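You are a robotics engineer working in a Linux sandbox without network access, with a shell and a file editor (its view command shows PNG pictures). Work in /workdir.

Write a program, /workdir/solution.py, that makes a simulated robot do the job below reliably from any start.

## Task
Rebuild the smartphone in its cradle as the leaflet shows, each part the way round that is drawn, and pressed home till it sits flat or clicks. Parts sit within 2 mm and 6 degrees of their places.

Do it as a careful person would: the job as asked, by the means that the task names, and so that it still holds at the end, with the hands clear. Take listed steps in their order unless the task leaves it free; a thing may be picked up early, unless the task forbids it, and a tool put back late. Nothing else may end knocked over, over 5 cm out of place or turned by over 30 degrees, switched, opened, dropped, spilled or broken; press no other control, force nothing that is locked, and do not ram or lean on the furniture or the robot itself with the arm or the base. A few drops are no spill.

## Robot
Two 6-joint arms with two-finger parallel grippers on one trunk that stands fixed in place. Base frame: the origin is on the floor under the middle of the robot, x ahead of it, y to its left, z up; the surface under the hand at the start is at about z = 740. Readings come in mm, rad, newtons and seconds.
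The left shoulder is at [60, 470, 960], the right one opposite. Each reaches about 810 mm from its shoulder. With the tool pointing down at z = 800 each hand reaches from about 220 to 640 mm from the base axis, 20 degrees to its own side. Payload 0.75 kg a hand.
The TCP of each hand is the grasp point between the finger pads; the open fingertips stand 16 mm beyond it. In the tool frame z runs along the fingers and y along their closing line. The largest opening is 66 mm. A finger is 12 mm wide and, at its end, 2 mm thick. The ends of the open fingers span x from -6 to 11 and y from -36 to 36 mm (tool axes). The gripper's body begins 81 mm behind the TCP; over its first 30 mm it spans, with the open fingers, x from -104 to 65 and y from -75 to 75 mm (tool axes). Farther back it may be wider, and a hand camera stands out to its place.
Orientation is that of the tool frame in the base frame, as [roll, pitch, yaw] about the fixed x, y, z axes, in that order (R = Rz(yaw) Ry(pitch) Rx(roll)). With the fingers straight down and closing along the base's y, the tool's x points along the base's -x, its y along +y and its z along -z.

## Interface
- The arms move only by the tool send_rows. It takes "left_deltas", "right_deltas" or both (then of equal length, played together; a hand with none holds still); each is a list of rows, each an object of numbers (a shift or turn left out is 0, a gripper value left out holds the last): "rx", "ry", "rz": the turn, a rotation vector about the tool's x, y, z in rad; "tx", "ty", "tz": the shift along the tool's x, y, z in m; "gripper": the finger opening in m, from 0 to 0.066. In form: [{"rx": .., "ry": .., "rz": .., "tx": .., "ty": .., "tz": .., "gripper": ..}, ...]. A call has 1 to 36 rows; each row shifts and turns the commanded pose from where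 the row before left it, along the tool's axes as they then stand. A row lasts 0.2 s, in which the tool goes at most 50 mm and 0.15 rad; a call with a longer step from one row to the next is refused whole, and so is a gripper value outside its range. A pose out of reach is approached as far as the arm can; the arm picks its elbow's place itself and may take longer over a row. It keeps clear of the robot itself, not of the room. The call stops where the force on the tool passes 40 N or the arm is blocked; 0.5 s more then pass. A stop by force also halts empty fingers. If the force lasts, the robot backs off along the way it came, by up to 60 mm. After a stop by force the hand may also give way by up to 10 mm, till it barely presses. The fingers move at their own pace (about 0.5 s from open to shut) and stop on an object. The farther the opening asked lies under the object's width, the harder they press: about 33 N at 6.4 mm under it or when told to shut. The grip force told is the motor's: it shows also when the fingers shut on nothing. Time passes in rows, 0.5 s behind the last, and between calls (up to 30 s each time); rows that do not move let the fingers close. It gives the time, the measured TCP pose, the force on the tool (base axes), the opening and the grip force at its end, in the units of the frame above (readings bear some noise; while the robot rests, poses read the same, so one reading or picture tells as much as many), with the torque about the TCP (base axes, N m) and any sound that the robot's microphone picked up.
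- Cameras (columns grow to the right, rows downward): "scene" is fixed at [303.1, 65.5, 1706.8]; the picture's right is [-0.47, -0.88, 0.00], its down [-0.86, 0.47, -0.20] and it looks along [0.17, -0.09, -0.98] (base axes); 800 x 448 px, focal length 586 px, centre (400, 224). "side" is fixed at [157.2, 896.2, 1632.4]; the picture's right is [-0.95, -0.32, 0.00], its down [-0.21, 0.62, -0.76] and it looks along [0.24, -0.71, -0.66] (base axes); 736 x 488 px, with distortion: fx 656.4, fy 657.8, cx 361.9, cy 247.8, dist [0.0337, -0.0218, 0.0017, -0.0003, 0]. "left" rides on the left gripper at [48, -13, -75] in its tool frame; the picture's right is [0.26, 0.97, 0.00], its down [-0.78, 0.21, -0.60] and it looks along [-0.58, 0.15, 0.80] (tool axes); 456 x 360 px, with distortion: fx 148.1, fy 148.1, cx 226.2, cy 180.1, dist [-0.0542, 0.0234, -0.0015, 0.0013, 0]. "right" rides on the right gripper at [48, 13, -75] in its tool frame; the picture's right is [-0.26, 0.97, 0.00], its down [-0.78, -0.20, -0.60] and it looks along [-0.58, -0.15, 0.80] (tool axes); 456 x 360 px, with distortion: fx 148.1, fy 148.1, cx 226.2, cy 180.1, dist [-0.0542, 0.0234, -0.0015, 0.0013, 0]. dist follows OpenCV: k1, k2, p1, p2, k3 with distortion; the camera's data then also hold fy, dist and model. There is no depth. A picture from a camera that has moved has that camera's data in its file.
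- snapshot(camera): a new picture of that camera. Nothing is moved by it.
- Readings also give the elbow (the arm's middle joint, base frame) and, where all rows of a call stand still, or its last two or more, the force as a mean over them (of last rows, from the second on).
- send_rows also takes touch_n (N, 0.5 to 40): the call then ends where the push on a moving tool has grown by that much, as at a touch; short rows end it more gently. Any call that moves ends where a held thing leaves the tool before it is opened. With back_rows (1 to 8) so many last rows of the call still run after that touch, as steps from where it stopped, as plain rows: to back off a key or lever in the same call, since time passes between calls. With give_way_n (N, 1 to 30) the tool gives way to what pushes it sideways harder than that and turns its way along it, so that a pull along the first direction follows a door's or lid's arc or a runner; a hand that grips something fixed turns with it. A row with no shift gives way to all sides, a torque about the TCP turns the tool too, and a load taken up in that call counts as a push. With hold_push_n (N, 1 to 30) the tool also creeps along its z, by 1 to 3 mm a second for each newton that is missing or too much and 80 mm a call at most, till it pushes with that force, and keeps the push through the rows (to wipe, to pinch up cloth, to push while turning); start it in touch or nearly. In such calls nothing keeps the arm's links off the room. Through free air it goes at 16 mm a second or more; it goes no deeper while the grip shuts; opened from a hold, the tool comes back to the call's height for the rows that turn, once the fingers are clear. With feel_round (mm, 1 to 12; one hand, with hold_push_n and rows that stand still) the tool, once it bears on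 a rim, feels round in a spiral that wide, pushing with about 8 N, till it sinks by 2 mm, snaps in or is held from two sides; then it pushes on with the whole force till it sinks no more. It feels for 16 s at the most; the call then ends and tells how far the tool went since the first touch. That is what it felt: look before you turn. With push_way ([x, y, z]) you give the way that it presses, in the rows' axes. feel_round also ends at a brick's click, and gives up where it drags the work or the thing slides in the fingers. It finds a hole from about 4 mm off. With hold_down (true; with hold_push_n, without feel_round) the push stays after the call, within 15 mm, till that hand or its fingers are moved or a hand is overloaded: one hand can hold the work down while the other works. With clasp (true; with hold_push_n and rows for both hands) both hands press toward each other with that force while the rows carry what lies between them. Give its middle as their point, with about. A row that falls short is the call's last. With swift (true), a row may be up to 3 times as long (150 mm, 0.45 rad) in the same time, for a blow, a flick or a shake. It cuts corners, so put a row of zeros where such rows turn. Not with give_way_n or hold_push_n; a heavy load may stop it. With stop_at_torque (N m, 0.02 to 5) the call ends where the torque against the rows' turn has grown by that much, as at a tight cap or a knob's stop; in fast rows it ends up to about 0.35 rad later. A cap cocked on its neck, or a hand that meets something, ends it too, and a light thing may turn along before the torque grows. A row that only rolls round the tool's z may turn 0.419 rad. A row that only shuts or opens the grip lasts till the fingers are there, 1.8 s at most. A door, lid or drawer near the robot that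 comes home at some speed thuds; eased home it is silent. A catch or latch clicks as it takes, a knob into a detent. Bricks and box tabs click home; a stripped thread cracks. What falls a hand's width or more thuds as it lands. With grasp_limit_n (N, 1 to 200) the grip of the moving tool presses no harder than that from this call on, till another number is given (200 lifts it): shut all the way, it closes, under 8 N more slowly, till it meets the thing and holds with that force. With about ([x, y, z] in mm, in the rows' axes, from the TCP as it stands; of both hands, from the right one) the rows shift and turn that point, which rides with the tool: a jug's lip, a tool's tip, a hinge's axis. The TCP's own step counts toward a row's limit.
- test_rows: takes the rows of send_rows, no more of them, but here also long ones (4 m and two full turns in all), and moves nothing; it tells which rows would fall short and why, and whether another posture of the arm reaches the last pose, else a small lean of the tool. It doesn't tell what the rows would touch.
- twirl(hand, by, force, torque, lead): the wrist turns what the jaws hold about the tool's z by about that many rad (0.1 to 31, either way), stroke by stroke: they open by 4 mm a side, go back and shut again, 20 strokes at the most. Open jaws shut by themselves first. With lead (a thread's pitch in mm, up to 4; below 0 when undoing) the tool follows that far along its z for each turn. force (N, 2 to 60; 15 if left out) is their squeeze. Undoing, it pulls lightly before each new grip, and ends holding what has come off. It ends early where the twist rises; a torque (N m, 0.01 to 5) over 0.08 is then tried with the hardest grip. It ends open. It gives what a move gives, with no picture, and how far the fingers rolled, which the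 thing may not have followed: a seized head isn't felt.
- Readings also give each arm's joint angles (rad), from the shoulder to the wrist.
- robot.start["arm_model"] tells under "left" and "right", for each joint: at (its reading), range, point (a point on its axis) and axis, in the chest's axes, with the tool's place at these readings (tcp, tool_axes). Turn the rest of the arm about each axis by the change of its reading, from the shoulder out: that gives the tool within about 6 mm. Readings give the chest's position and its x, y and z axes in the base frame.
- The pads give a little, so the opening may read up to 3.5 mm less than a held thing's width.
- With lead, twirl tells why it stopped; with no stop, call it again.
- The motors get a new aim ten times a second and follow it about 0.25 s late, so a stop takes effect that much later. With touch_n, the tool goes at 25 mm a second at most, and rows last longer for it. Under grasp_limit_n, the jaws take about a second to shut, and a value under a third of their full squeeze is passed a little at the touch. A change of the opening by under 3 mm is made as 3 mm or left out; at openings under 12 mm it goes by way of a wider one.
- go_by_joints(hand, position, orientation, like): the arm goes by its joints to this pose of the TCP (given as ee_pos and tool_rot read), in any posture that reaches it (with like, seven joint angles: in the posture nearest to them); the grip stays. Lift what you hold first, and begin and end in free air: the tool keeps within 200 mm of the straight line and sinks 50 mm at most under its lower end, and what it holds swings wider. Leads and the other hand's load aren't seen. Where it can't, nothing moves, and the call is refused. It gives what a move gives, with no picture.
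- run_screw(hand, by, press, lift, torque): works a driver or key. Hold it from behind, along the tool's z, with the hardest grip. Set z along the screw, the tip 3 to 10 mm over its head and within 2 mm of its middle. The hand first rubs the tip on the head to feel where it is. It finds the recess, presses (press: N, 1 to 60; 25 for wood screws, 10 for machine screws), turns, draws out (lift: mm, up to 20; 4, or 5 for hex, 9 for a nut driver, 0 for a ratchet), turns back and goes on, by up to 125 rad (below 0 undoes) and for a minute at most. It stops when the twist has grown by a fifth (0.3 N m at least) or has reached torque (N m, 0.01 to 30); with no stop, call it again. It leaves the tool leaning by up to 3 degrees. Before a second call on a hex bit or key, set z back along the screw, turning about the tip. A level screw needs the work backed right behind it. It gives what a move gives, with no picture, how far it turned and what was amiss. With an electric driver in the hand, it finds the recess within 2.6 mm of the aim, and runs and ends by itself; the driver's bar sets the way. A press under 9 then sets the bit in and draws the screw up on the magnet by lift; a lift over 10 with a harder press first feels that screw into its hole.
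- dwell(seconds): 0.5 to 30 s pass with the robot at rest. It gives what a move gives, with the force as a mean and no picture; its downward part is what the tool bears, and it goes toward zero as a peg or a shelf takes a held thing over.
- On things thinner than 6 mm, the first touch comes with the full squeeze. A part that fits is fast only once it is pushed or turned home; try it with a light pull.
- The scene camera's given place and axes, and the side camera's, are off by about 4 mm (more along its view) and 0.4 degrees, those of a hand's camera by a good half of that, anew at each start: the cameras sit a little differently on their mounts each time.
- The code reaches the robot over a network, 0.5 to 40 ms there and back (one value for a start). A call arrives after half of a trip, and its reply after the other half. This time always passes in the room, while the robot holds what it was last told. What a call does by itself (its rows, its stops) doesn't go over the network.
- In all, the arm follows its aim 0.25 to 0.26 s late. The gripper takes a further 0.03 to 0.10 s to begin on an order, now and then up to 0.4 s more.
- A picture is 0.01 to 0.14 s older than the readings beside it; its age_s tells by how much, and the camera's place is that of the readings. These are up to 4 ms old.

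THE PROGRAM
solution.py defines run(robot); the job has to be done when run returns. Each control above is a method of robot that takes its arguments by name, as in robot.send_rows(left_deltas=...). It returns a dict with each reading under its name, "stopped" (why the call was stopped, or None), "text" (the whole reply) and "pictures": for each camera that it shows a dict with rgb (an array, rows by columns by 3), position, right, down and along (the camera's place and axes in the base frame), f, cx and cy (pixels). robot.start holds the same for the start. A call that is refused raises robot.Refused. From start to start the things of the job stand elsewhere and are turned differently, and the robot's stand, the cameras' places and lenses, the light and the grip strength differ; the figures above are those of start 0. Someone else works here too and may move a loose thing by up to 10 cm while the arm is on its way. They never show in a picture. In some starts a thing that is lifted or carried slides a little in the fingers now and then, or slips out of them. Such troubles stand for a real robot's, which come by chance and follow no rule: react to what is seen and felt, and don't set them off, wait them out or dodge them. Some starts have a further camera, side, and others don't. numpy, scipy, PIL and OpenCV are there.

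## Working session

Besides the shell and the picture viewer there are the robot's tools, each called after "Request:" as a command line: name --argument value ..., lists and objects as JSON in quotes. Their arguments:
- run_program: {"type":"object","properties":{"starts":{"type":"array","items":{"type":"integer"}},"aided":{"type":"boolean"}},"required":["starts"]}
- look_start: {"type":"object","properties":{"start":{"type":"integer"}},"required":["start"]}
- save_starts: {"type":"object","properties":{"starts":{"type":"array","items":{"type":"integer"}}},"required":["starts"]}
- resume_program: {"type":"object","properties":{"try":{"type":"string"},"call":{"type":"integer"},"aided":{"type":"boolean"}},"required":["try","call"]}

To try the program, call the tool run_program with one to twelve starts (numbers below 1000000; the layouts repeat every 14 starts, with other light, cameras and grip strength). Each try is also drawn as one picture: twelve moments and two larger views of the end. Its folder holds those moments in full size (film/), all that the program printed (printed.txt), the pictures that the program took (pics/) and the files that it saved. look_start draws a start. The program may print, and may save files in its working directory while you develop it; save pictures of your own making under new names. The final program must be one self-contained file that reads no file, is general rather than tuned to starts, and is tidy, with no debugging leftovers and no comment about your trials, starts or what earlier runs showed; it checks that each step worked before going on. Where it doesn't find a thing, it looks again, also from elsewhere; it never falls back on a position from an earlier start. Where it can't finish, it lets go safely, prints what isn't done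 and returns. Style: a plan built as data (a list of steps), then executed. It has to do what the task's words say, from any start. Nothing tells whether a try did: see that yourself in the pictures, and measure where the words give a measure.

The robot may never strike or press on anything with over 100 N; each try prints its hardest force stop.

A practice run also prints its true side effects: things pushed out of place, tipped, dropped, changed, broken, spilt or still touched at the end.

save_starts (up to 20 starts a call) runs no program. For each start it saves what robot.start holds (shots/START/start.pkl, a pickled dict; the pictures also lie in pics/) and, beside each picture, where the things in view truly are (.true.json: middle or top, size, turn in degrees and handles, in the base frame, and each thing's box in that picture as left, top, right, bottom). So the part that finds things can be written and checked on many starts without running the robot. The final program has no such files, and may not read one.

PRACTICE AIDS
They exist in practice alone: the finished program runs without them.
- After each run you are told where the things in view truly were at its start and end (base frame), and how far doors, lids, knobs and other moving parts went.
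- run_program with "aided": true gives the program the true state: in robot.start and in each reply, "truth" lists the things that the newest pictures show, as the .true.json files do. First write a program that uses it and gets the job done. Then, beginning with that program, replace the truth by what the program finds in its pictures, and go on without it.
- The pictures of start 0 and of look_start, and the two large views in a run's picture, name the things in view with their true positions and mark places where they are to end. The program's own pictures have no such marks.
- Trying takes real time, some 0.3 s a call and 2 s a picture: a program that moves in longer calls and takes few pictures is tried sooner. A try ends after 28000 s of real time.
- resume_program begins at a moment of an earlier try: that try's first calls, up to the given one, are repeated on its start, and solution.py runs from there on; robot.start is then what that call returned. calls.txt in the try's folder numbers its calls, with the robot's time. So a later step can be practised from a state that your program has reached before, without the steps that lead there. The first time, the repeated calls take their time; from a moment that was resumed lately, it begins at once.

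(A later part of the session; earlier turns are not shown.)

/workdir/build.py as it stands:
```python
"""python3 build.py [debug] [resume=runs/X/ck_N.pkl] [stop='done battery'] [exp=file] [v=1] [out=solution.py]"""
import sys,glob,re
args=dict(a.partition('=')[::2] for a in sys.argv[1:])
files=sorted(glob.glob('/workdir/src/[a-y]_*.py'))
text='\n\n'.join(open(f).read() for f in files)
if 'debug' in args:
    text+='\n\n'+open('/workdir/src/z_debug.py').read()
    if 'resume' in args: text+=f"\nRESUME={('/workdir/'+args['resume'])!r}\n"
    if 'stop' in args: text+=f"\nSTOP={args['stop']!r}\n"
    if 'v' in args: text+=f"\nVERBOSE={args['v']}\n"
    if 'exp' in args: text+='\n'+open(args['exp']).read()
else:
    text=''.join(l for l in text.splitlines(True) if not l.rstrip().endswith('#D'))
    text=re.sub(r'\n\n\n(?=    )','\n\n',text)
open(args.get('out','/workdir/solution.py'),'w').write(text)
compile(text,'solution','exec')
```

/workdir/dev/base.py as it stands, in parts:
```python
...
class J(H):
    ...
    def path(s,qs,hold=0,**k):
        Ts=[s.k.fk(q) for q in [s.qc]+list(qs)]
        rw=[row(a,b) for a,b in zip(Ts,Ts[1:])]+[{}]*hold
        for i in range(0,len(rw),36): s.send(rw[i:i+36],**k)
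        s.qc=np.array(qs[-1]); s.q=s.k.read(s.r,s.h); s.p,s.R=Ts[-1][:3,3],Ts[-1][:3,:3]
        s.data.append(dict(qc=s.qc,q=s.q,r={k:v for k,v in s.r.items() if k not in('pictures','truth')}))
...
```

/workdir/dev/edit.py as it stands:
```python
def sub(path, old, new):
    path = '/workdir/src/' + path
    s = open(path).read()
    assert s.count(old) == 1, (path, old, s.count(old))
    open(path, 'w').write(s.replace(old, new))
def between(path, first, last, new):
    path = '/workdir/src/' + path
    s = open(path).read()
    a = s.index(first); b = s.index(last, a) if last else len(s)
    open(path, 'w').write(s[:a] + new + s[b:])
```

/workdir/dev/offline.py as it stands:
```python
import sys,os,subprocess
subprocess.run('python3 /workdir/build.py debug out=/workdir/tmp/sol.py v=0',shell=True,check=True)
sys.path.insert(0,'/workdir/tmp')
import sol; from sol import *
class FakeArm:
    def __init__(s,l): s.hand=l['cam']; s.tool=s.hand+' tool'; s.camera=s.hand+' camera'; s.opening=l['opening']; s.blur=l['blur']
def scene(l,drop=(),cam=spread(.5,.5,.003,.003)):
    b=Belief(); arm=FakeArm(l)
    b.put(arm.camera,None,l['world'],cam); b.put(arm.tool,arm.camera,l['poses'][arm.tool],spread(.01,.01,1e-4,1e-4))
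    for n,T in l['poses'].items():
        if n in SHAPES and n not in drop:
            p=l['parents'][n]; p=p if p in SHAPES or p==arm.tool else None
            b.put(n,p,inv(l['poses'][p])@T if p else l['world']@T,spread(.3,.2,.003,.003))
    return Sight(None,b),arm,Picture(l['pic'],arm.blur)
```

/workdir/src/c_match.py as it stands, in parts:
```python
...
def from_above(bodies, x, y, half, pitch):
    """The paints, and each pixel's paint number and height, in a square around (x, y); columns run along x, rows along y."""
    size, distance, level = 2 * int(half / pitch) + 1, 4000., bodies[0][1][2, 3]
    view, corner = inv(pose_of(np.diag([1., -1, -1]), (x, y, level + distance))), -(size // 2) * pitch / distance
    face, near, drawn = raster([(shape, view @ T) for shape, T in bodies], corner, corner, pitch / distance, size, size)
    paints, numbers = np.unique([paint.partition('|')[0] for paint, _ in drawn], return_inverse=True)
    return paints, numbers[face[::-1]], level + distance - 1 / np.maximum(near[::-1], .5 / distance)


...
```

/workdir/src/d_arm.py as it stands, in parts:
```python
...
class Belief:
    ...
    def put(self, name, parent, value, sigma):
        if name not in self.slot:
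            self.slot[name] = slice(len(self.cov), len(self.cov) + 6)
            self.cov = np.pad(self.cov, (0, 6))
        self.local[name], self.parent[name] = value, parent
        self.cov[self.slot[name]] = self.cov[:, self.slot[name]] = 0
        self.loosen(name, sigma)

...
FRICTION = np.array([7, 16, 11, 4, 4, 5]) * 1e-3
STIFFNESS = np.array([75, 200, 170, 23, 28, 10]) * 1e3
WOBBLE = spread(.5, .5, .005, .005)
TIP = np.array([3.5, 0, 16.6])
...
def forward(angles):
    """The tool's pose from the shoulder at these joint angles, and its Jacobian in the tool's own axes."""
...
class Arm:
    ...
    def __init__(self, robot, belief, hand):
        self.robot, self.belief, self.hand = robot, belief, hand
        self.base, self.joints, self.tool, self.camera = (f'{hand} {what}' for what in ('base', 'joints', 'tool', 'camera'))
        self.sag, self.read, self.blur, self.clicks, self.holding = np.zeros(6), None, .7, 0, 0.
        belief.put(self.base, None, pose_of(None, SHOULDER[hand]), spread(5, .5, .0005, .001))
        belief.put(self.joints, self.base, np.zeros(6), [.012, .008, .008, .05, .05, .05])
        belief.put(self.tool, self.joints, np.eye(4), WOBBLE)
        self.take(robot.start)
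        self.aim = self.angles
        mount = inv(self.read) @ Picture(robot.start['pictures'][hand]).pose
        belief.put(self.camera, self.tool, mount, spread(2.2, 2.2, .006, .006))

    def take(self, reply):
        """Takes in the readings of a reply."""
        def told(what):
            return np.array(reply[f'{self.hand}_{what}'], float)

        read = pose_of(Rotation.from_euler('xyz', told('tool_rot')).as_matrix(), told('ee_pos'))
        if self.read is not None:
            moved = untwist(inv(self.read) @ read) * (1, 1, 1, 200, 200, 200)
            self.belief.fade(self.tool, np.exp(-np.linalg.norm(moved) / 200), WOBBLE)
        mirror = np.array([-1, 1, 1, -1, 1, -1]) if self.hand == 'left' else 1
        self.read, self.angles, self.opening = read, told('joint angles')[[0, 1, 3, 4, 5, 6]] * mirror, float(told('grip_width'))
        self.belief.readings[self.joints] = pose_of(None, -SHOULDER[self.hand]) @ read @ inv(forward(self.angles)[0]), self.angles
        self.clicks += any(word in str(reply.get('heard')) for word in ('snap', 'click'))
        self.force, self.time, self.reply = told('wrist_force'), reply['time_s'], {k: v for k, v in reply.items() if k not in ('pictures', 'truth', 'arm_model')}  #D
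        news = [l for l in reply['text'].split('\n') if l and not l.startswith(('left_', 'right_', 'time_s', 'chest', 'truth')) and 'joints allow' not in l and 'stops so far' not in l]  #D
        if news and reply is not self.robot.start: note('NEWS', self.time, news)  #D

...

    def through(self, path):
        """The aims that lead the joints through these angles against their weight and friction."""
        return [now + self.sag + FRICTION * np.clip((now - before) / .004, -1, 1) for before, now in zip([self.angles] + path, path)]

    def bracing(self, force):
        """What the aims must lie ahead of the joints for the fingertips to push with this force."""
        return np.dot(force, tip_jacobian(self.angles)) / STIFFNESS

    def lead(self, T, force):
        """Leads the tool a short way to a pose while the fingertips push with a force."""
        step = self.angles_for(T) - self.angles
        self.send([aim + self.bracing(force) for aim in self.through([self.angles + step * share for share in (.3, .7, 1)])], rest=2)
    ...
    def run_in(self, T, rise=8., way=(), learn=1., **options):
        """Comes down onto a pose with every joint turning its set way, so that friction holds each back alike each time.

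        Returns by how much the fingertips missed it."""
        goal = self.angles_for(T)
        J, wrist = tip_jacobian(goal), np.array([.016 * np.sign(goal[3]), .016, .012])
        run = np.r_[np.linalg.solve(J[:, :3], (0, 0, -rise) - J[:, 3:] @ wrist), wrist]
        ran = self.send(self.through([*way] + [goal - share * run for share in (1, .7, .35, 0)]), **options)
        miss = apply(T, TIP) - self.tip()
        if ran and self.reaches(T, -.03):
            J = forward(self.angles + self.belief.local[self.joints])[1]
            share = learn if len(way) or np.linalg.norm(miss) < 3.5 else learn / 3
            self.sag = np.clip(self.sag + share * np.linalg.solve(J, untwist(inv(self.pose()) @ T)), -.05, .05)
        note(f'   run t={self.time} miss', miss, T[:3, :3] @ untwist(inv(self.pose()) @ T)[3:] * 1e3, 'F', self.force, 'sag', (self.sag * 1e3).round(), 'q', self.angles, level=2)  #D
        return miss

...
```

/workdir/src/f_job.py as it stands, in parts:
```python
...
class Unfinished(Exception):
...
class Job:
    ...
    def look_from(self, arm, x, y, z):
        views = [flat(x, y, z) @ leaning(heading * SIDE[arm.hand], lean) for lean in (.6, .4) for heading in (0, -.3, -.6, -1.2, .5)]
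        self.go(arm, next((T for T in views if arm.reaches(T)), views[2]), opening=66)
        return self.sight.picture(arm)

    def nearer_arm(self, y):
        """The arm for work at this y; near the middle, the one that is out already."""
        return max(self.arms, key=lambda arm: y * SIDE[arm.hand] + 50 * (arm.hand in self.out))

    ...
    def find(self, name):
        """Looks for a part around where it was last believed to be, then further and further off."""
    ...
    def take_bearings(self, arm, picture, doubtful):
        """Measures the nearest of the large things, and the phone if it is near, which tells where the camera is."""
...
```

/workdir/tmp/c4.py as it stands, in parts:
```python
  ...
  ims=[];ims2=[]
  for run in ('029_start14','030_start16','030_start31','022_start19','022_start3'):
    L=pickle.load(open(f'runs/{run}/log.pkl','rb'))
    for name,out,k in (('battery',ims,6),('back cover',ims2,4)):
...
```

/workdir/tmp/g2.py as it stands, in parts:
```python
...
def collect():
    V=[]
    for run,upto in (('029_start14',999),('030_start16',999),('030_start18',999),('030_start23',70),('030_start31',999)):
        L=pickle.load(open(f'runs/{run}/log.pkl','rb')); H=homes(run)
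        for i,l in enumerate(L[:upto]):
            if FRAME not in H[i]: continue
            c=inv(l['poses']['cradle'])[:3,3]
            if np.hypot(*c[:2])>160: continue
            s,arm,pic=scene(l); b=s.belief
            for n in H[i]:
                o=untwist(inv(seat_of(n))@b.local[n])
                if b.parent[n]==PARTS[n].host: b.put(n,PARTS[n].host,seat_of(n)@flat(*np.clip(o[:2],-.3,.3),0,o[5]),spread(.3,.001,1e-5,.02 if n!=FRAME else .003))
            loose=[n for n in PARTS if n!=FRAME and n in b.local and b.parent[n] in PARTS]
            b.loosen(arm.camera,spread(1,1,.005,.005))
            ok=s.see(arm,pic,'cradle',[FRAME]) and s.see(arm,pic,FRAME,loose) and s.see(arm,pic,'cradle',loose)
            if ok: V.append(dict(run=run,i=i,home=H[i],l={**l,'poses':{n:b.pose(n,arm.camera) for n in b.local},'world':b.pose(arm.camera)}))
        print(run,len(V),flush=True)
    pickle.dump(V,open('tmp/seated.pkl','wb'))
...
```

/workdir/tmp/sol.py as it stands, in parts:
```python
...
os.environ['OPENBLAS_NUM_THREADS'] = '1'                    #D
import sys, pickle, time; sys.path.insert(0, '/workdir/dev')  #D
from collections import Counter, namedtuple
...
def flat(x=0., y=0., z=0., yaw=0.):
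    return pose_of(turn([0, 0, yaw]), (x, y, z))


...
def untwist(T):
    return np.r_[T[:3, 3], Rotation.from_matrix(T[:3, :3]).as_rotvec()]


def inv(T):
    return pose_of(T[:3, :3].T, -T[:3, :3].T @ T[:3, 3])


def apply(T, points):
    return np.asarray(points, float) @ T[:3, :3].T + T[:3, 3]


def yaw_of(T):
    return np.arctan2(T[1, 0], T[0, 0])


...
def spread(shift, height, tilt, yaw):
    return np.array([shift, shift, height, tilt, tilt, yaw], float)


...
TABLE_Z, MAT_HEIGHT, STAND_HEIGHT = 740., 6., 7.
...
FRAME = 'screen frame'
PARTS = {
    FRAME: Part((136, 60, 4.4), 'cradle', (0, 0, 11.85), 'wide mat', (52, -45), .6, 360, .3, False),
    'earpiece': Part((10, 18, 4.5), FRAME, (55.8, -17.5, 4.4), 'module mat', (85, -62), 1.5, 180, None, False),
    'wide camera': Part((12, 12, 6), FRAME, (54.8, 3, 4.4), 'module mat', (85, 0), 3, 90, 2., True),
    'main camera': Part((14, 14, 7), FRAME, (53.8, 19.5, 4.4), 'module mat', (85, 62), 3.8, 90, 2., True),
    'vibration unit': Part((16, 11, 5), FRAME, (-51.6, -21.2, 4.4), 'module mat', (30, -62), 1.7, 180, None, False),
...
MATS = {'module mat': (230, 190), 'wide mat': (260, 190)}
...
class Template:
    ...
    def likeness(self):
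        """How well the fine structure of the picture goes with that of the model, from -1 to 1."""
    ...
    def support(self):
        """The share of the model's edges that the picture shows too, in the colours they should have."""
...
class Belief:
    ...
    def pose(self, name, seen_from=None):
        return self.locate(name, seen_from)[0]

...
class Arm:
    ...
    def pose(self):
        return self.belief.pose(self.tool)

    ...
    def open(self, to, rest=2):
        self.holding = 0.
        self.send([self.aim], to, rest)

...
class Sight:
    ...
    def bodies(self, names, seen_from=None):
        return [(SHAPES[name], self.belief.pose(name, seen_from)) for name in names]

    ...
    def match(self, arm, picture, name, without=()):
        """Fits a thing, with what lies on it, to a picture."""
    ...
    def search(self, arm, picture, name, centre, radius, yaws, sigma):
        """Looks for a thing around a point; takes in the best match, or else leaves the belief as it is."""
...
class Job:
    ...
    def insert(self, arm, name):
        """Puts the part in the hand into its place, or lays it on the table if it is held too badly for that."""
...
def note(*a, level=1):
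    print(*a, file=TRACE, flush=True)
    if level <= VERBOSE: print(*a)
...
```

View /workdir/tmp/v.png

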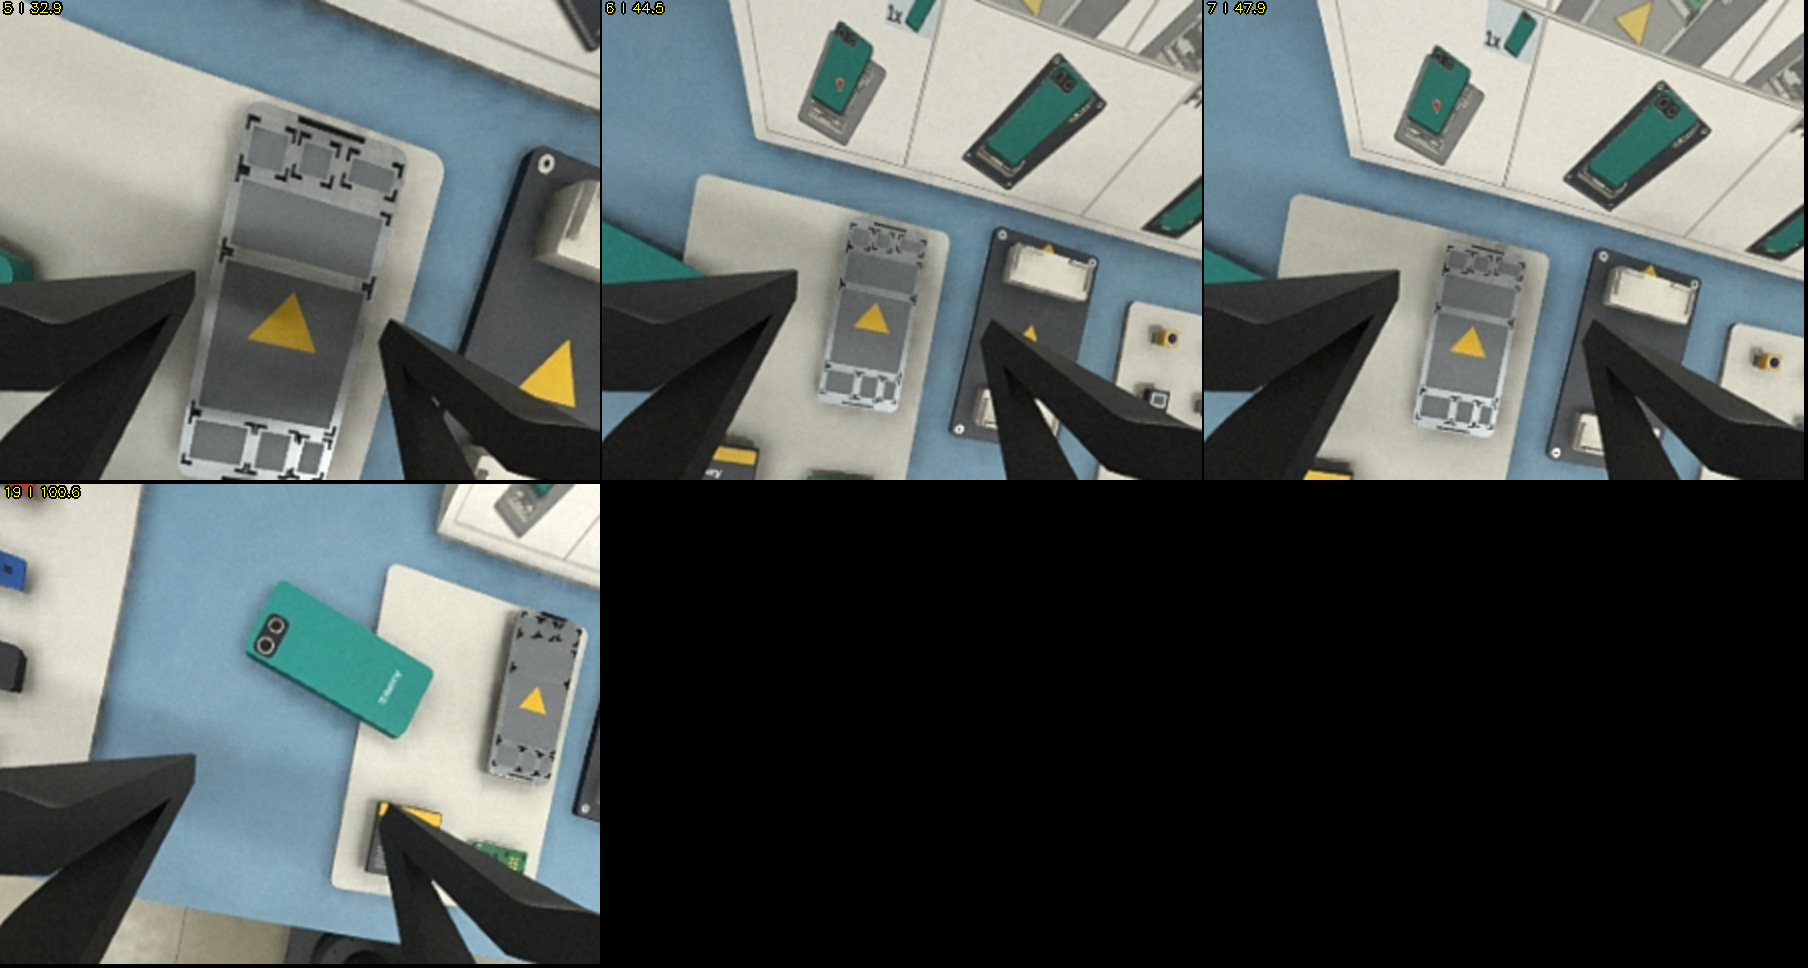

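```bash
cd /workdir && cat > tmp/ed.py <<'E'
import sys; sys.path.insert(0,'/workdir/dev')
from edit import *
sub('c_match.py', "2 * int(half / pitch) + 1, 4000., bodies[0][1][2, 3]", "2 * int(half / pitch) + 1, 15000., apply(bodies[0][1], bodies[0][0].corners[0])[2]")
E
python3 tmp/ed.py; cat > tmp/d1.py <<'E'
import sys; sys.path.insert(0,'/workdir/dev')
from offline import *
sol.VERBOSE=3
L=pickle.load(open('runs/035_start23/log.pkl','rb'))
for i,c in ((6,(537,224)),(7,(560,224)),(19,(560,420))):
    s,arm,pic=scene(L[i]); b=s.belief
    print(s.search(arm,pic,FRAME,(*c,744),195,.03+np.radians(np.arange(-180,180,7.5)),spread(4,2.5,.05,.15)), untwist(b.pose(FRAME)))
E
python3 tmp/d1.py; grep -n -A32 "LEG main camera left" runs/035_start18/trace.txt | cut -c1-150
```

```text
     rough 0.027 [539. 226.   2.]
     rough 0.025 [ 542.  226. -178.]
     rough 0.023 [676. 253. -88.]
     rough 0.023 [676. 263.  92.]
   candidate screen frame [537.63 226.05 752.82] 2.0 0.81 0.61
   see l screen frame    like 0.81 sup 0.61 shift [-0.74  0.03  0.93] [-14.  -5.  -7.] chi 0.5 blur 0.56
True [536.91 226.07 753.71  -0.01  -0.     0.02]
     rough 0.026 [539. 226.   2.]
     rough 0.023 [ 540.  226. -178.]
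     rough 0.022 [676. 255. -88.]
     rough 0.022 [676. 271. -88.]
   candidate screen frame [538.61 226.08 752.82] 2.0 0.80 0.54
   candidate screen frame [540.18 226.08 752.82] -178.0 0.16 0.20
   candidate screen frame [678.25 255.29 740.01] -88.0 0.31 0.09
   candidate screen frame [678.25 271.88 740.01] -88.0 0.34 0.10
   see l screen frame    like 0.80 sup 0.54 shift [-1.54  0.05  0.49] [-9.  2. -5.] chi 0.5 blur 0.57
True [537.14 226.08 753.29  -0.01   0.     0.03]
     rough 0.029 [672. 247. -88.]
     rough 0.028 [672. 250.  92.]
     rough 0.028 [672. 236. -88.]
     rough 0.028 [671. 257. -88.]
   candidate screen frame [677.6  243.97 740.01] -88.0 0.31 0.06
   candidate screen frame [677.6  247.29 740.01] 92.0 0.27 0.07
   candidate screen frame [677.6  232.36 740.01] -88.0 0.22 0.06
   candidate screen frame [675.94 253.93 740.01] -88.0 0.26 0.06
False [537.79 225.01 781.98  -0.01  -0.     0.04]
264:LEG main camera left cost 7.5 heading 0 lean 36 tilt [ 0. 10.]
265-   run t=213.4 miss [-0.88 -1.45 -1.82] [-0.65  0.79 -1.34] F [-2.8  9.5  2.3] sag [-3. -5.  5.  3. -7. -1.] q [-1.15  0.86  1.28  0.79  0.87  1.5
266-  picture 32 t=213.4
267-   see l cradle          like 0.94 sup 0.81 shift [-1.01 -0.35 -0.34] [2. 1. 4.] chi 2.1 blur 0.80
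268-   see l main camera     like 0.07 sup 0.02 shift [ 0.28  4.93 -0.02] [-0. -0. 10.] chi 2.0 blur 0.78
269-   see l main camera     like 0.07 sup 0.02 shift [ 0.39  5.69 -0.17] [-16.   5.  79.] chi 1.6 blur 0.78
270-   OFFSET main camera [-192.28  -16.47  -22.56   -2.91    0.58   -2.93]
271-   run t=215.4 miss [-0.72 -0.51 -0.03] [-0.23  0.46 -0.78] F [-3.3  9.4  1.2] sag [-5. -5.  4.  2. -6. -1.] q [-1.17  0.78  1.3   0.72  0.93  1.5
272-  picture 33 t=215.4
273-   see l cradle          like 0.95 sup 0.81 shift [-0.1   0.13  0.09] [ 3. -2.  2.] chi 1.5 blur 0.78
274-     rough 0.022 [304. -11.  -0.]
275-     rough 0.021 [303. -11. -30.]
276-     rough 0.021 [303. -11.  30.]
277-     rough 0.021 [300.  -7.  -0.]
278-   candidate main camera [298.25 -12.7  740.01] -0.0 0.17 0.09
279-   candidate main camera [297.38 -12.7  740.01] -30.0 -0.19 -0.05
280-   candidate main camera [297.38 -12.7  740.01] 30.0 -0.09 -0.01
281-   candidate main camera [293.89  -9.21 740.01] -0.0 0.18 -0.02
282-   run t=217.3 miss [-0.03 -0.32  0.85] [-3.78  3.64 -0.72] F [-4.2  8.5  1.9] sag [-3. -8.  5. -3. -9.  3.] q [-1.17  0.79  1.29  0.73  0.93  1.5
283-  picture 34 t=217.3
284-   see l cradle          like 0.95 sup 0.80 shift [-0.11  0.16 -0.12] [ 0. -0.  1.] chi 1.3 blur 0.76
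285-     rough 0.021 [303. -11.  -0.]
286-     rough 0.021 [305. -16.  -0.]
287-     rough 0.021 [303. -11. -30.]
288-     rough 0.021 [303. -11.  30.]
289-   candidate main camera [297.11 -13.43 740.01] -0.0 0.16 0.09
290-   candidate main camera [299.71 -18.64 740.01] -0.0 -0.11 -0.03
291-   candidate main camera [297.11 -13.43 740.01] -30.0 -0.20 -0.06
292-   candidate main camera [297.11 -13.43 740.01] 30.0 -0.17 -0.04
293-   run t=219.8 miss [0.85 1.4  0.86] [-0.44 -3.54  3.4 ] F [-5.7 10.2  1.5] sag [ -2. -12.  11.   2. -11.  -3.] q [-1.04  0.92  1.03  0.65  0.96  
294-  picture 35 t=219.8
295-   see l cradle          like 0.94 sup 0.83 shift [ 0.09 -0.32  0.26] [ 0.  2. -2.] chi 1.3 blur 0.74
296-   see l screen frame    like 0.94 sup 0.80 shift [ 0.08 -0.03  0.  ] [-1.  0.  1.] chi 1.0 blur 0.75
```

```bash
cd /workdir && grep -n -m1 -A62 "LEG earpiece" runs/035_start16/trace.txt | grep -v "see r cradle\|see r module\|see r screen" | cut -c1-140; grep -n -m1 -A22 "LEG main board" runs/035_start16/trace.txt | cut -c1-180
```

```text
140:LEG earpiece right cost 0.0 heading 0 lean 28 tilt [0. 0.]
141-   run t=106.9 miss [-0.26 -1.58 -2.21] [-12.65   5.78   4.93] F [-5.5 -3.4  2.7] sag [  4.  -5.   0.  12.  -1. -15.] q [ 0.34  0.52  1.
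142-  picture 16 t=106.9
144-   see r earpiece        like 0.96 sup 0.91 shift [ 0.27  0.13 -0.02] [-0.  0.  1.] chi 0.6 blur 0.65
145-   OFFSET earpiece [ -47.83 -286.99   -9.63    0.68   -0.13 -254.4 ]
146-   run t=108.7 miss [-1.36 -1.09 -0.47] [ 0.5  -1.57 -0.74] F [-4.8 -2.4  2.5] sag [ 3. -7.  6.  4. -5. -6.] q [ 0.34  0.57  1.85 -0.74 
147-   run t=110.2 miss [-0.53  0.21 -0.78] [ 2.13 -2.69  5.25] F [-5.4 -2.2  2.2] sag [ 3. -7.  9. -0. -8. -4.] q [ 0.34  0.56  1.85 -0.74 
148-  picture 17 t=110.2
150-   see r earpiece        like 0.91 sup 0.87 shift [ 0.08 -0.04 -0.02] [-0.  0. -1.] chi 0.5 blur 0.69
151-   OFFSET earpiece [ -47.79 -287.03   -9.69    0.67   -0.02 -254.82]
152-   run t=113.2 miss [-0.74 -1.73  0.19] [-3.83  0.08 -1.09] F [-5.7 -2.7  2.7] sag [ 2. -9. 12. -6. -8.  0.] q [ 0.34  0.57  1.85 -0.73 
153-   run t=114.7 miss [-1.19  0.39 -0.33] [ 1.71  4.5  -2.6 ] F [-4.9 -2.   3.5] sag [ 3. -9. 12. -1. -7. -2.] q [ 0.34  0.57  1.85 -0.76 
154-   run t=116.3 miss [-0.18  1.22 -0.49] [3.57 0.84 0.78] F [-2.  -2.5  2.9] sag [ 3. -9. 12.  1. -7. -3.] q [ 0.34  0.57  1.85 -0.75  0.
155-   run t=117.8 miss [ 0.51 -0.1  -0.29] [-4.29 -1.85  1.89] F [-5.1 -2.5  3.3] sag [ 3. -8. 11. -3. -7. -0.] q [ 0.34  0.57  1.85 -0.73 
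156-   run t=119.3 miss [0.55 0.77 0.21] [ 4.57 -0.21 -0.56] F [-5.  -2.8  2.8] sag [ 3. -8. 10.  3. -9. -5.] q [ 0.34  0.59  1.85 -0.78  0.
157-   run t=120.9 miss [-0.37 -1.26 -0.25] [-1.17  2.8  -3.96] F [-3.6 -1.7  3.4] sag [ 2. -8. 10.  4. -7. -6.] q [ 0.34  0.59  1.85 -0.78 
158-   run t=122.4 miss [-0.5  -0.81 -0.53] [0.11 0.44 0.98] F [-4.4 -2.5  4.2] sag [ 2. -8. 11.  3. -8. -6.] q [ 0.34  0.59  1.85 -0.77  0.
159-   at [-0.5  -0.81 -0.53] opening 30
160-   shut [-0.48 -1.84 -0.44] width 16.7 of 18
161-CK 77 held earpiece t=126 truth [550.0, -356.0, 788.0] yaw -104.0 tilt 6 [784.0, 791.0]
162-   run t=129.6 miss [-2.43  2.71  4.81] [16.07 -1.31  1.2 ] F [-7.  -8.4  3.2] sag [  5. -24.  28.   6. -20.   4.] q [ 0.77  0.98  1.04 
163-  picture 18 t=129.6
166-   see r earpiece        like 0.86 sup 0.79 shift [-0.3   0.72  0.09] [-4. -5.  7.] chi 0.7 blur 0.63
167-   OFFSET earpiece [   2.94    0.11   14.89   66.56 -204.59   10.57]
168-   run t=131.7 miss [-0.01 -0.34  0.04] [ 0.91 -0.28 -3.37] F [-5.  -6.   2.5] sag [  5. -25.  28.   4. -19.   9.] q [ 0.76  0.98  1.05 
169-  picture 19 t=131.7
172-   see r earpiece        like 0.86 sup 0.76 shift [0.08 0.08 0.2 ] [ 9. -7.  4.] chi 0.3 blur 0.63
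173-   OFFSET earpiece [   1.54    1.87    9.79   98.28 -203.85    9.29]
174-   run t=133.5 miss [0.55 1.03 0.58] [-1.53 -1.48  2.93] F [-7.4 -7.8  3.4] sag [  5. -23.  24.   5. -17.   5.] q [ 0.77  0.99  1.04 -0.
175-   run t=135.0 miss [-0.4  -0.29  0.61] [ 0.73 -1.79  0.76] F [-7.6 -7.8  2.3] sag [  6. -24.  26.   4. -19.   7.] q [ 0.77  1.    1.03 
176-   run t=136.6 miss [-0.13 -0.35 -1.17] [-3.76  2.66 -2.88] F [-7.9 -8.2  2.6] sag [  6. -22.  22.   5. -14.   5.] q [ 0.77  1.    1.04 
177-   push [-0.13  0.36 -3.26] [  90. -194.   -2.]
178-   push [-0.88 -2.26 -3.09] [  85. -192.   -6.]
179-   push [-4.26 -3.78 -3.63] [  47. -181.   -8.]
180-  picture 20 t=144.2
183-   see r earpiece        like 0.83 sup 0.75 shift [0.17 0.01 0.12] [ 5.  5. -4.] chi 0.3 blur 0.65
184-   OFFSET earpiece [  -4.28   -3.64   -1.99   51.91 -174.1   -10.57]
185-  DRAWN earpiece True corner [-4.26 -3.55 -3.32] [  52. -174.  -11.] worst [4.3  3.63]
186-   run t=147.4 miss [ 0.87 -1.54 -0.39] [ 3.2   0.25 -5.93] F [-3.7 -3.6  3.5] sag [  3. -22.  25.   4. -16.  12.] q [ 0.77  0.99  1.04 
187-  picture 21 t=147.4
190-   see r earpiece        like 0.88 sup 0.78 shift [-0.07  0.01  0.26] [  9. -14.   9.] chi 0.4 blur 0.63
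191-   OFFSET earpiece [   0.59    2.89   10.15   94.52 -210.48   15.35]
192-   run t=149.3 miss [0.22 0.28 0.82] [-0.41 -0.78  5.85] F [-7.4 -8.6  2.7] sag [  3. -23.  26.   5. -18.   7.] q [ 0.77  1.    1.01 -0.
193-   run t=150.8 miss [ 0.39 -0.73  0.34] [-2.64  3.61 -2.92] F [-8.5 -7.6  3.6] sag [  2. -23.  22.  10. -13.   2.] q [ 0.77  1.01  1.02 
194-   push [-0.04  0.79 -3.02] [  91. -195.   -7.]
195-   push [-1.25 -2.95 -2.96] [  86. -188.  -15.]
196-   push [-5.38 -6.26 -3.49] [  51. -167.  -16.]
197-  picture 22 t=158.5
200-   see r earpiece        like 0.75 sup 0.73 shift [ 0.07 -0.24  0.25] [ 4.  4. -7.] chi 0.4 blur 0.65
201-   OFFSET earpiece [  -5.54   -6.94   -1.31   57.92 -159.71  -29.22]
202-  DRAWN earpiece True corner [-5.7  -6.76 -2.64] [  58. -160.  -29.] worst [5.74 7.02]
882:LEG main board right cost 0.0 heading 0 lean 28 tilt [0. 0.]
883-   run t=720.0 miss [-4.51 -0.98  5.17] [5.07 2.53 1.4 ] F [ -5.9 -12.2   2.3] sag [ -2. -49.  50.  13. -38.   1.] q [ 1.11  1.11  0.7  -0.45  1.02 -2.11]
884-  picture 108 t=720.0
885-   see r wide mat        like 0.90 sup 0.71 shift [ 0.17  0.96 -0.5 ] [-8. -8.  3.] chi 3.0 blur 0.63
886-   see r main board      like 0.93 sup 0.84 shift [-0.17 -0.24  0.12] [-1.  0. -1.] chi 0.8 blur 0.59
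887-   OFFSET main board [-153.77  129.12   -9.08    4.34   -0.64  211.1 ]
888-   run t=721.7 miss [-3.98 -1.76 -6.36] [-12.84   5.51   3.95] F [ -6.1 -13.9   2.3] sag [ -1. -48.  50.  12. -38.   2.] q [ 1.12  1.12  0.73 -0.46  0.99 -2.08]
889-   run t=723.3 miss [-3.72 -3.13 -6.38] [-13.58   8.37  -3.11] F [ -6.  -13.7   1.9] sag [ -1. -48.  50.  13. -38.   2.] q [ 1.12  1.12  0.72 -0.46  0.99 -2.08]
890-   run t=724.8 miss [-2.58 -2.97 -5.24] [-14.45   5.01  -5.11] F [ -5.3 -14.1   3.2] sag [ -1. -47.  50.  12. -37.   3.] q [ 1.12  1.11  0.73 -0.46  0.98 -2.08]
891-  picture 109 t=724.8
892-   see r wide mat        like 0.89 sup 0.73 shift [ 0.1  -0.36 -0.71] [ 0.  4. -1.] chi 3.1 blur 0.60
893-   see r main board      like 0.93 sup 0.83 shift [ 0.2  -0.16 -0.02] [-0.  0. -1.] chi 1.8 blur 0.59
894-   OFFSET main board [-153.6   129.07   -9.09    4.12   -0.53  209.51]
895-   run t=727.4 miss [-1.97 -2.34 -6.  ] [-11.33   7.62  -0.5 ] F [ -5.6 -12.7   2.9] sag [ -0. -46.  50.  13. -36.   3.] q [ 1.12  1.12  0.73 -0.46  0.99 -2.08]
896-   run t=728.9 miss [-2.7  -2.54 -5.11] [-12.63   9.43  -0.99] F [ -4.7 -11.7   3.4] sag [ -0. -45.  50.  13. -36.   3.] q [ 1.12  1.12  0.73 -0.46  0.99 -2.08]
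897-   run t=730.5 miss [-1.95 -4.05 -3.62] [-11.64   2.22  -1.55] F [-2.4 -6.5  2.1] sag [ -0. -46.  50.  13. -36.   4.] q [ 1.12  1.13  0.71 -0.45  1.   -2.09]
898-   run t=732.0 miss [-2.86 -3.51 -6.08] [-12.28   8.29  -5.11] F [ -5.4 -12.1   2.6] sag [  0. -46.  50.  13. -36.   5.] q [ 1.12  1.13  0.72 -0.46  0.99 -2.09]
899-   run t=733.5 miss [-2.12 -2.6  -4.93] [-9.02  4.22 -0.14] F [ -5.7 -13.3   3.3] sag [  0. -46.  50.  12. -37.   6.] q [ 1.12  1.14  0.72 -0.46  0.99 -2.08]
900-   run t=735.0 miss [-2.68 -2.76 -6.16] [-12.51   7.5    0.39] F [-2.3 -6.3  1.9] sag [  1. -46.  50.  12. -37.   6.] q [ 1.12  1.13  0.72 -0.46  0.98 -2.08]
901-   run t=736.6 miss [-2.59 -3.06 -5.56] [-15.8    6.85   3.47] F [-4.1 -7.9  3.2] sag [  1. -46.  50.  12. -37.   6.] q [ 1.12  1.13  0.72 -0.46  0.98 -2.07]
902-   run t=738.1 miss [-1.23 -3.09 -5.5 ] [-15.02   3.74  -0.58] F [ -6.7 -13.2   3.3] sag [  1. -45.  50.  12. -36.   6.] q [ 1.12  1.13  0.73 -0.46  0.98 -2.08]
903-   run t=739.6 miss [-1.37 -3.29 -5.44] [-11.33   6.71  -5.19] F [ -4.5 -10.8   2.8] sag [  1. -44.  50.  12. -36.   6.] q [ 1.12  1.13  0.72 -0.46  0.98 -2.08]
904-   run t=741.2 miss [-1.84 -2.72 -3.99] [-8.38  9.76 -3.21] F [ -4.4 -13.5   3.1] sag [  1. -44.  50.  13. -35.   6.] q [ 1.12  1.13  0.72 -0.47  0.98 -2.07]
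```

```bash
cd /workdir && cat > tmp/ed.py <<'E'
import sys; sys.path.insert(0,'/workdir/dev')
from edit import *
between('d_arm.py', "    def through(self, path):", "    def bracing(", '''    def through(self, path):
        """The aims that lead the joints through these angles against their weight and friction."""
        def against_sag(angles):
            T, J = forward(angles)
            J = np.vstack([T[:3, :3] @ J[:3], T[:3, :3] @ J[3:]]) * LEVERS[:, None]
            return np.linalg.solve(J.T @ J + 100 * np.eye(6), J.T @ (self.sag * LEVERS))

        return [now + against_sag(now) + FRICTION * np.clip((now - before) / .004, -1, 1)
                for before, now in zip([self.angles] + path, path)]

''')
between('d_arm.py', "            J = forward(self.angles + self.belief.local[self.joints])[1]\n", "        note(f'   run t=", '''            share = learn if len(way) or np.linalg.norm(miss) < 3.5 else learn / 2
            (A, _), (B, _) = forward(self.angles), forward(goal)
            error = np.r_[B[:3, 3] - A[:3, 3], untwist(B @ inv(A))[3:]]
            self.sag = np.clip(self.sag + share * error, -15 / LEVERS, 15 / LEVERS)
''')
sub('d_arm.py', "'sag', (self.sag * 1e3).round(), 'q'", "'sag', (self.sag * (1, 1, 1, 1e3, 1e3, 1e3)).round(), 'q'")
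sub('d_arm.py', "WOBBLE = spread(", "LEVERS = spread(1, 1, 200, 200)\nWOBBLE = spread(")
sub('d_arm.py', "untwist(inv(self.read) @ read) * (1, 1, 1, 200, 200, 200)", "untwist(inv(self.read) @ read) * LEVERS")
sub('d_arm.py', "self.holding = np.zeros(6), None, .7, 0, 0.", "self.holding = spread(0, 3, 0, 0), None, .7, 0, 0.")
E
python3 tmp/ed.py; cat > tmp/s1.py <<'E'
# search benchmark: parts outside the phone in logged pictures
import sys; sys.path.insert(0,'/workdir/dev')
from offline import *
import time
rng=np.random.default_rng(0); cases=[]
if not os.path.exists('tmp/cases.pkl'):
  for run in ('035_start16','035_start31','035_start18','035_start23','030_start23','029_start14'):
    L=pickle.load(open(f'runs/{run}/log.pkl','rb')); found=[]
    for i,l in enumerate(L):
        cam=l['world']
        if cam[2,3]<880 or i<4: continue
        tip=apply(cam@l['poses'][l['cam']+' tool'],TIP)
        for n in PARTS:
            if n in l['poses'] and l['parents'][n] in (None,*MATS):
                p=(cam@l['poses'][n])[:3,3]
                if np.hypot(*(p-tip)[:2])<(150 if max(PARTS[n].size)>100 else 100) and p[2]<760: found.append((i,n))
    rng.shuffle(found); k=Counter()
    for i,n in found:
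        if k[n]>=3: continue
        s,arm,pic=scene(L[int(i)]); t,f=s.match(arm,pic,n)
        if t.likeness()>.7 and t.support()>.45 and t.core.sum()>150 and t.inside.mean()>.95: k[n]+=1; cases.append((run,int(i),str(n),L[int(i)]))
  pickle.dump(cases,open('tmp/cases.pkl','wb'))
cases=pickle.load(open('tmp/cases.pkl','rb')); res=Counter(); t0=time.time()
for j,(run,i,n,l) in enumerate(cases):
    if len(sys.argv)>1 and str(j) not in sys.argv[1:]: continue
    if len(sys.argv)>1: sol.VERBOSE=3
    rng=np.random.default_rng(j)
    s,arm,pic=scene(l); b=s.belief; true=b.pose(n); part=PARTS[n]; large=max(part.size)>100
    b.put(n,None,flat(*(true[:2,3]+rng.uniform(-60,60,2)),750,rng.uniform(-.3,.3)+yaw_of(true)),spread(20,20,.3,.5))
    if len(sys.argv)>1: print(untwist(true))
    job=Job.__new__(Job); job.belief=b; job.sight=s
    ok=job.search(arm,pic,n,*b.pose(n)[:2,3])
    d=untwist(inv(true)@b.pose(n)); dy=(np.degrees(d[5])+part.period/2)%part.period-part.period/2
    r='miss' if not ok else 'ok' if np.hypot(*d[:2])<2.5 and abs(dy)<5 else 'WRONG'
    res[r]+=1
    if r!='ok': print(j,run,i,n,r,d[:3] if ok else '',round(dy) if ok else '')
print(res,'%.1f s each'%((time.time()-t0)/len(cases)))
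E
cat > tmp/ed.py <<'E'
import sys; sys.path.insert(0,'/workdir/dev')
from edit import *
between('f_job.py', "    def find(self, name):", "    def take_bearings(", '''    def find(self, name):
        """Looks for a part around where it was last believed to be, then further and further off."""
        large = max(PARTS[name].size) > 100
        (x, y), z, step = self.belief.pose(name)[:2, 3], *((870, 130) if large else (805, 80))
        places = {(np.clip(x + i * step, 400, 560), np.clip(y + j * step, -380, 420)) for i, j in product(range(-1, 2), range(-2, 3))}
        for px, py in sorted(places, key=lambda place: np.hypot((4 if large else 1) * (place[0] - x), place[1] - y)):
            arm = self.nearer_arm(py)
            picture = self.look_from(arm, px - 15, py, z)
            self.take_bearings(arm, picture, [name])
            if self.search(arm, picture, name, px, py):
                note('FOUND', name, untwist(self.belief.pose(name)) * (1, 1, 1, 57.3, 57.3, 57.3), level=0)  #D
                return
        raise Unfinished(f'the {name} was not found')

    def search(self, arm, picture, name, x, y):
        part = PARTS[name]
        large = max(part.size) > 100
        yaws = yaw_of(self.belief.pose(name)) + np.radians(np.arange(-part.period / 2, part.period / 2, 7.5 if max(part.size) > 50 else 15))
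        return self.sight.search(arm, picture, name, (x, y, TABLE_Z + 4 + 8 * (not large)), 195 if large else 120, yaws, spread(4, 2.5, .05, .15))

''')
E
python3 tmp/ed.py; time python3 tmp/s1.py
```

```text
0 035_start16 16 vibration unit miss  
2 035_start16 138 chip shield miss  
9 035_start16 175 board cover miss  
10 035_start16 59 vibration unit miss  
11 035_start16 122 battery WRONG [-0.48 -4.23  1.87] 2
14 035_start16 66 board cover WRONG [15.29 17.88 -6.8 ] 86
15 035_start16 107 board cover miss  
18 035_start16 138 card reader miss  
21 035_start16 4 back cover WRONG [4.36 1.96 0.04] 0
24 035_start16 4 screen frame WRONG [4.44 0.85 0.31] 0
25 035_start16 16 charging socket miss  
28 035_start16 67 charging socket miss  
31 035_start31 53 card reader miss  
33 035_start31 150 board cover miss  
36 035_start31 82 battery WRONG [ 1.2  -2.32  1.74] 1
39 035_start31 4 back cover WRONG [ 1.43 -3.19 -0.6 ] 1
41 035_start31 24 main camera miss  
47 035_start31 53 vibration unit miss  
49 035_start31 13 earpiece miss  
51 035_start31 13 vibration unit miss  
52 035_start31 92 card reader miss  
56 035_start18 45 board cover miss  
60 035_start18 11 earpiece miss  
61 035_start18 18 main camera miss  
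63 035_start18 38 board cover WRONG [-1.93  4.8   5.32] -1
64 035_start18 29 loudspeaker miss  
77 035_start18 11 vibration unit miss  
78 035_start23 15 main camera miss  
79 035_start23 20 card reader miss  
81 035_start23 15 loudspeaker miss  
88 035_start23 16 battery miss  
89 035_start23 14 wide camera miss  
91 035_start23 14 main camera miss  
93 035_start23 15 wide camera miss  
95 035_start23 15 charging socket miss  
98 030_start23 24 wide camera WRONG [ 25.84 141.   -14.33] 2
99 030_start23 15 board cover WRONG [-0.34  4.44  3.26] -2
101 030_start23 53 card reader WRONG [-2.2  -2.45 -1.87] -3
105 030_start23 11 earpiece miss  
112 030_start23 11 vibration unit WRONG [-3.32 -0.13 -2.76] -1
114 029_start14 14 vibration unit miss  
121 029_start14 60 card reader miss  
124 029_start14 60 vibration unit miss  
127 029_start14 108 card reader miss  
129 029_start14 121 board cover miss  
135 029_start14 12 earpiece WRONG [-1.37 -3.51  0.62] 0
Counter({'ok': 90, 'miss': 34, 'WRONG': 12}) 0.3 s each
real	0m49.531s
user	0m48.443s
sys	0m0.860s
```

```bash
cd /workdir && python3 tmp/s1.py 0 2 9 14 25 41 49 64 88 89 98 121 | cut -c1-110
```

```text
[ 507.82 -335.82  752.99   -0.      0.     -0.24]
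     rough 0.050 [ 524. -484.  -90.]
     rough 0.050 [ 524. -484.    0.]
     rough 0.050 [ 552. -484.    0.]
     rough 0.050 [ 529. -484.  -90.]
   candidate vibration unit [ 521.52 -494.13  740.01] -90.0 0.04 0.02
   candidate vibration unit [ 521.52 -494.13  740.01] 0.0 0.08 0.04
   candidate vibration unit [ 551.98 -494.13  740.01] 0.0 0.06 0.01
   candidate vibration unit [ 527.13 -494.13  740.01] -90.0 0.04 0.01
0 035_start16 16 vibration unit miss  
[ 477.09 -228.2   753.01    0.      0.     -0.24]
2 035_start16 138 chip shield miss  
[ 425.63 -203.75  752.91    0.     -0.     -0.24]
     rough 0.015 [ 384. -285.  -10.]
     rough 0.015 [ 383. -289.  -10.]
     rough 0.015 [ 385. -281.  -10.]
     rough 0.014 [ 382. -294.  -10.]
   candidate board cover [ 383.18 -284.06  745.9 ] -10.0 0.00 0.00
   candidate board cover [ 382.41 -288.65  745.9 ] -10.0 0.00 0.00
   candidate board cover [ 384.71 -279.47  745.9 ] -10.0 0.14 0.07
   candidate board cover [ 380.88 -293.23  745.9 ] -10.0 0.58 0.20
9 035_start16 175 board cover miss  
[ 424.21 -204.06  752.98    0.      0.     -0.24]
     rough 0.003 [ 444. -187.   75.]
     rough 0.003 [ 442. -192.   60.]
     rough 0.003 [ 445. -186.  -97.]
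     rough 0.003 [ 436. -197.   30.]
   candidate board cover [ 444.58 -188.85  745.98] 75.0 0.70 0.67
   candidate board cover [ 442.05 -193.07  745.98] 60.0 0.66 0.64
   candidate board cover [ 445.43 -187.16  745.98] -97.0 0.69 0.67
   candidate board cover [ 436.14 -198.98  745.98] 30.0 0.36 0.46
   see r board cover     like 0.70 sup 0.67 shift [-1.88  0.82  0.21] [  7.   5. -57.] chi 0.7 blur 0.59
14 035_start16 66 board cover WRONG [15.29 17.88 -6.8 ] 86
[ 522.77 -275.65  752.99   -0.      0.     -0.24]
     rough 0.028 [ 540. -449.   51.]
     rough 0.028 [ 583. -448.   51.]
     rough 0.028 [ 571. -448.   51.]
     rough 0.028 [ 551. -448.   51.]
   candidate charging socket [ 538.14 -456.62  740.01] 51.0 0.17 0.07
   candidate charging socket [ 585.43 -455.02  740.01] 51.0 0.11 0.06
   candidate charging socket [ 572.61 -455.82  740.01] 51.0 0.17 0.08
   candidate charging socket [ 550.16 -455.82  740.01] 51.0 0.14 0.07
25 035_start16 16 charging socket miss  
[ 616.16 -158.44  752.99    0.      0.     -0.13]
     rough 0.014 [685. -91. -50.]
     rough 0.014 [685. -91.  -5.]
     rough 0.012 [684. -87. -50.]
     rough 0.012 [684. -87. -20.]
   candidate main camera [692.83 -78.43 740.01] -50.0 0.05 -0.04
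   candidate main camera [692.83 -78.43 740.01] -5.0 0.02 -0.05
   candidate main camera [691.29 -73.82 740.01] -50.0 0.28 0.07
   candidate main camera [691.29 -73.82 740.01] -20.0 0.12 0.02
41 035_start31 24 main camera miss  
[ 596.84 -273.98  752.98    0.      0.     -0.12]
     rough 0.015 [ 664. -350.  -85.]
     rough 0.015 [ 673. -350.  -85.]
     rough 0.015 [ 678. -350.  -85.]
     rough 0.015 [ 655. -350.  -85.]
   candidate earpiece [ 670.69 -356.32  740.01] -85.0 0.41 0.05
   candidate earpiece [ 679.86 -355.56  740.01] -85.0 0.38 0.05
   candidate earpiece [ 685.22 -355.56  740.01] -85.0 0.42 0.06
   candidate earpiece [ 660.74 -355.56  740.01] -85.0 0.39 0.04
49 035_start31 13 earpiece miss  
[ 529.61 -168.79  752.77   -0.      0.     -0.25]
     rough 0.031 [ 679. -156.    1.]
     rough 0.030 [ 679. -161.    1.]
     rough 0.030 [ 680. -152.  -14.]
     rough 0.029 [ 681. -165.    1.]
   candidate loudspeaker [ 688.2  -152.21  740.01] 1.0 0.42 0.21
   candidate loudspeaker [ 688.2  -157.7   740.01] 1.0 0.40 0.21
   candidate loudspeaker [ 688.98 -148.28  740.01] -14.0 0.44 0.21
   candidate loudspeaker [ 689.77 -162.42  740.01] 1.0 0.25 0.10
64 035_start18 29 loudspeaker miss  
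[396.68 312.22 752.66   0.     0.     0.03]
     rough 0.009 [289. 217.  91.]
     rough 0.008 [289. 225.  91.]
     rough 0.008 [288. 217. 181.]
     rough 0.007 [289. 217. -89.]
88 035_start23 16 battery miss  
[566.6  -74.97 753.01   0.    -0.     0.07]
     rough 0.046 [596.  66.  -3.]
     rough 0.041 [596.  67.  27.]
     rough 0.041 [596.  67. -33.]
     rough 0.038 [607.  75. -18.]
   candidate wide camera [594.05  62.48 758.13] -3.0 0.02 0.01
   candidate wide camera [594.05  63.6  758.13] 27.0 0.00 0.00
   candidate wide camera [594.05  63.6  758.13] -33.0 0.00 0.00
   candidate wide camera [604.13  71.45 758.11] -18.0 0.53 0.15
89 035_start23 14 wide camera miss  
[576.91 -90.29 753.     0.    -0.     0.05]
     rough 0.048 [595.  41.   3.]
     rough 0.047 [600.  41.   3.]
     rough 0.047 [590.  41.   3.]
     rough 0.045 [585.  41.   3.]
   candidate wide camera [596.13  53.34 740.01] 3.0 0.90 0.66
   see r wide camera     like 0.90 sup 0.66 shift [-1.18 -1.44 -1.31] [ 6. -6. 29.] chi 0.7 blur 0.55
98 030_start23 24 wide camera WRONG [ 25.84 141.   -14.33] 2
[ 454.84 -208.3   753.11    0.      0.      0.07]
     rough 0.022 [ 546. -352.   -0.]
     rough 0.022 [ 550. -352.   -0.]
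     rough 0.022 [ 555. -352.   -0.]
     rough 0.022 [ 560. -352.   -0.]
   candidate card reader [ 548.69 -362.72  740.01] -0.0 -0.09 -0.02
   candidate card reader [ 554.08 -362.72  740.01] -0.0 -0.18 -0.06
   candidate card reader [ 559.47 -362.72  740.01] -0.0 -0.06 -0.02
   candidate card reader [ 564.86 -362.72  740.01] -0.0 -0.06 -0.03
121 029_start14 60 card reader miss  
Counter({'miss': 10, 'WRONG': 2}) 0.0 s each
```

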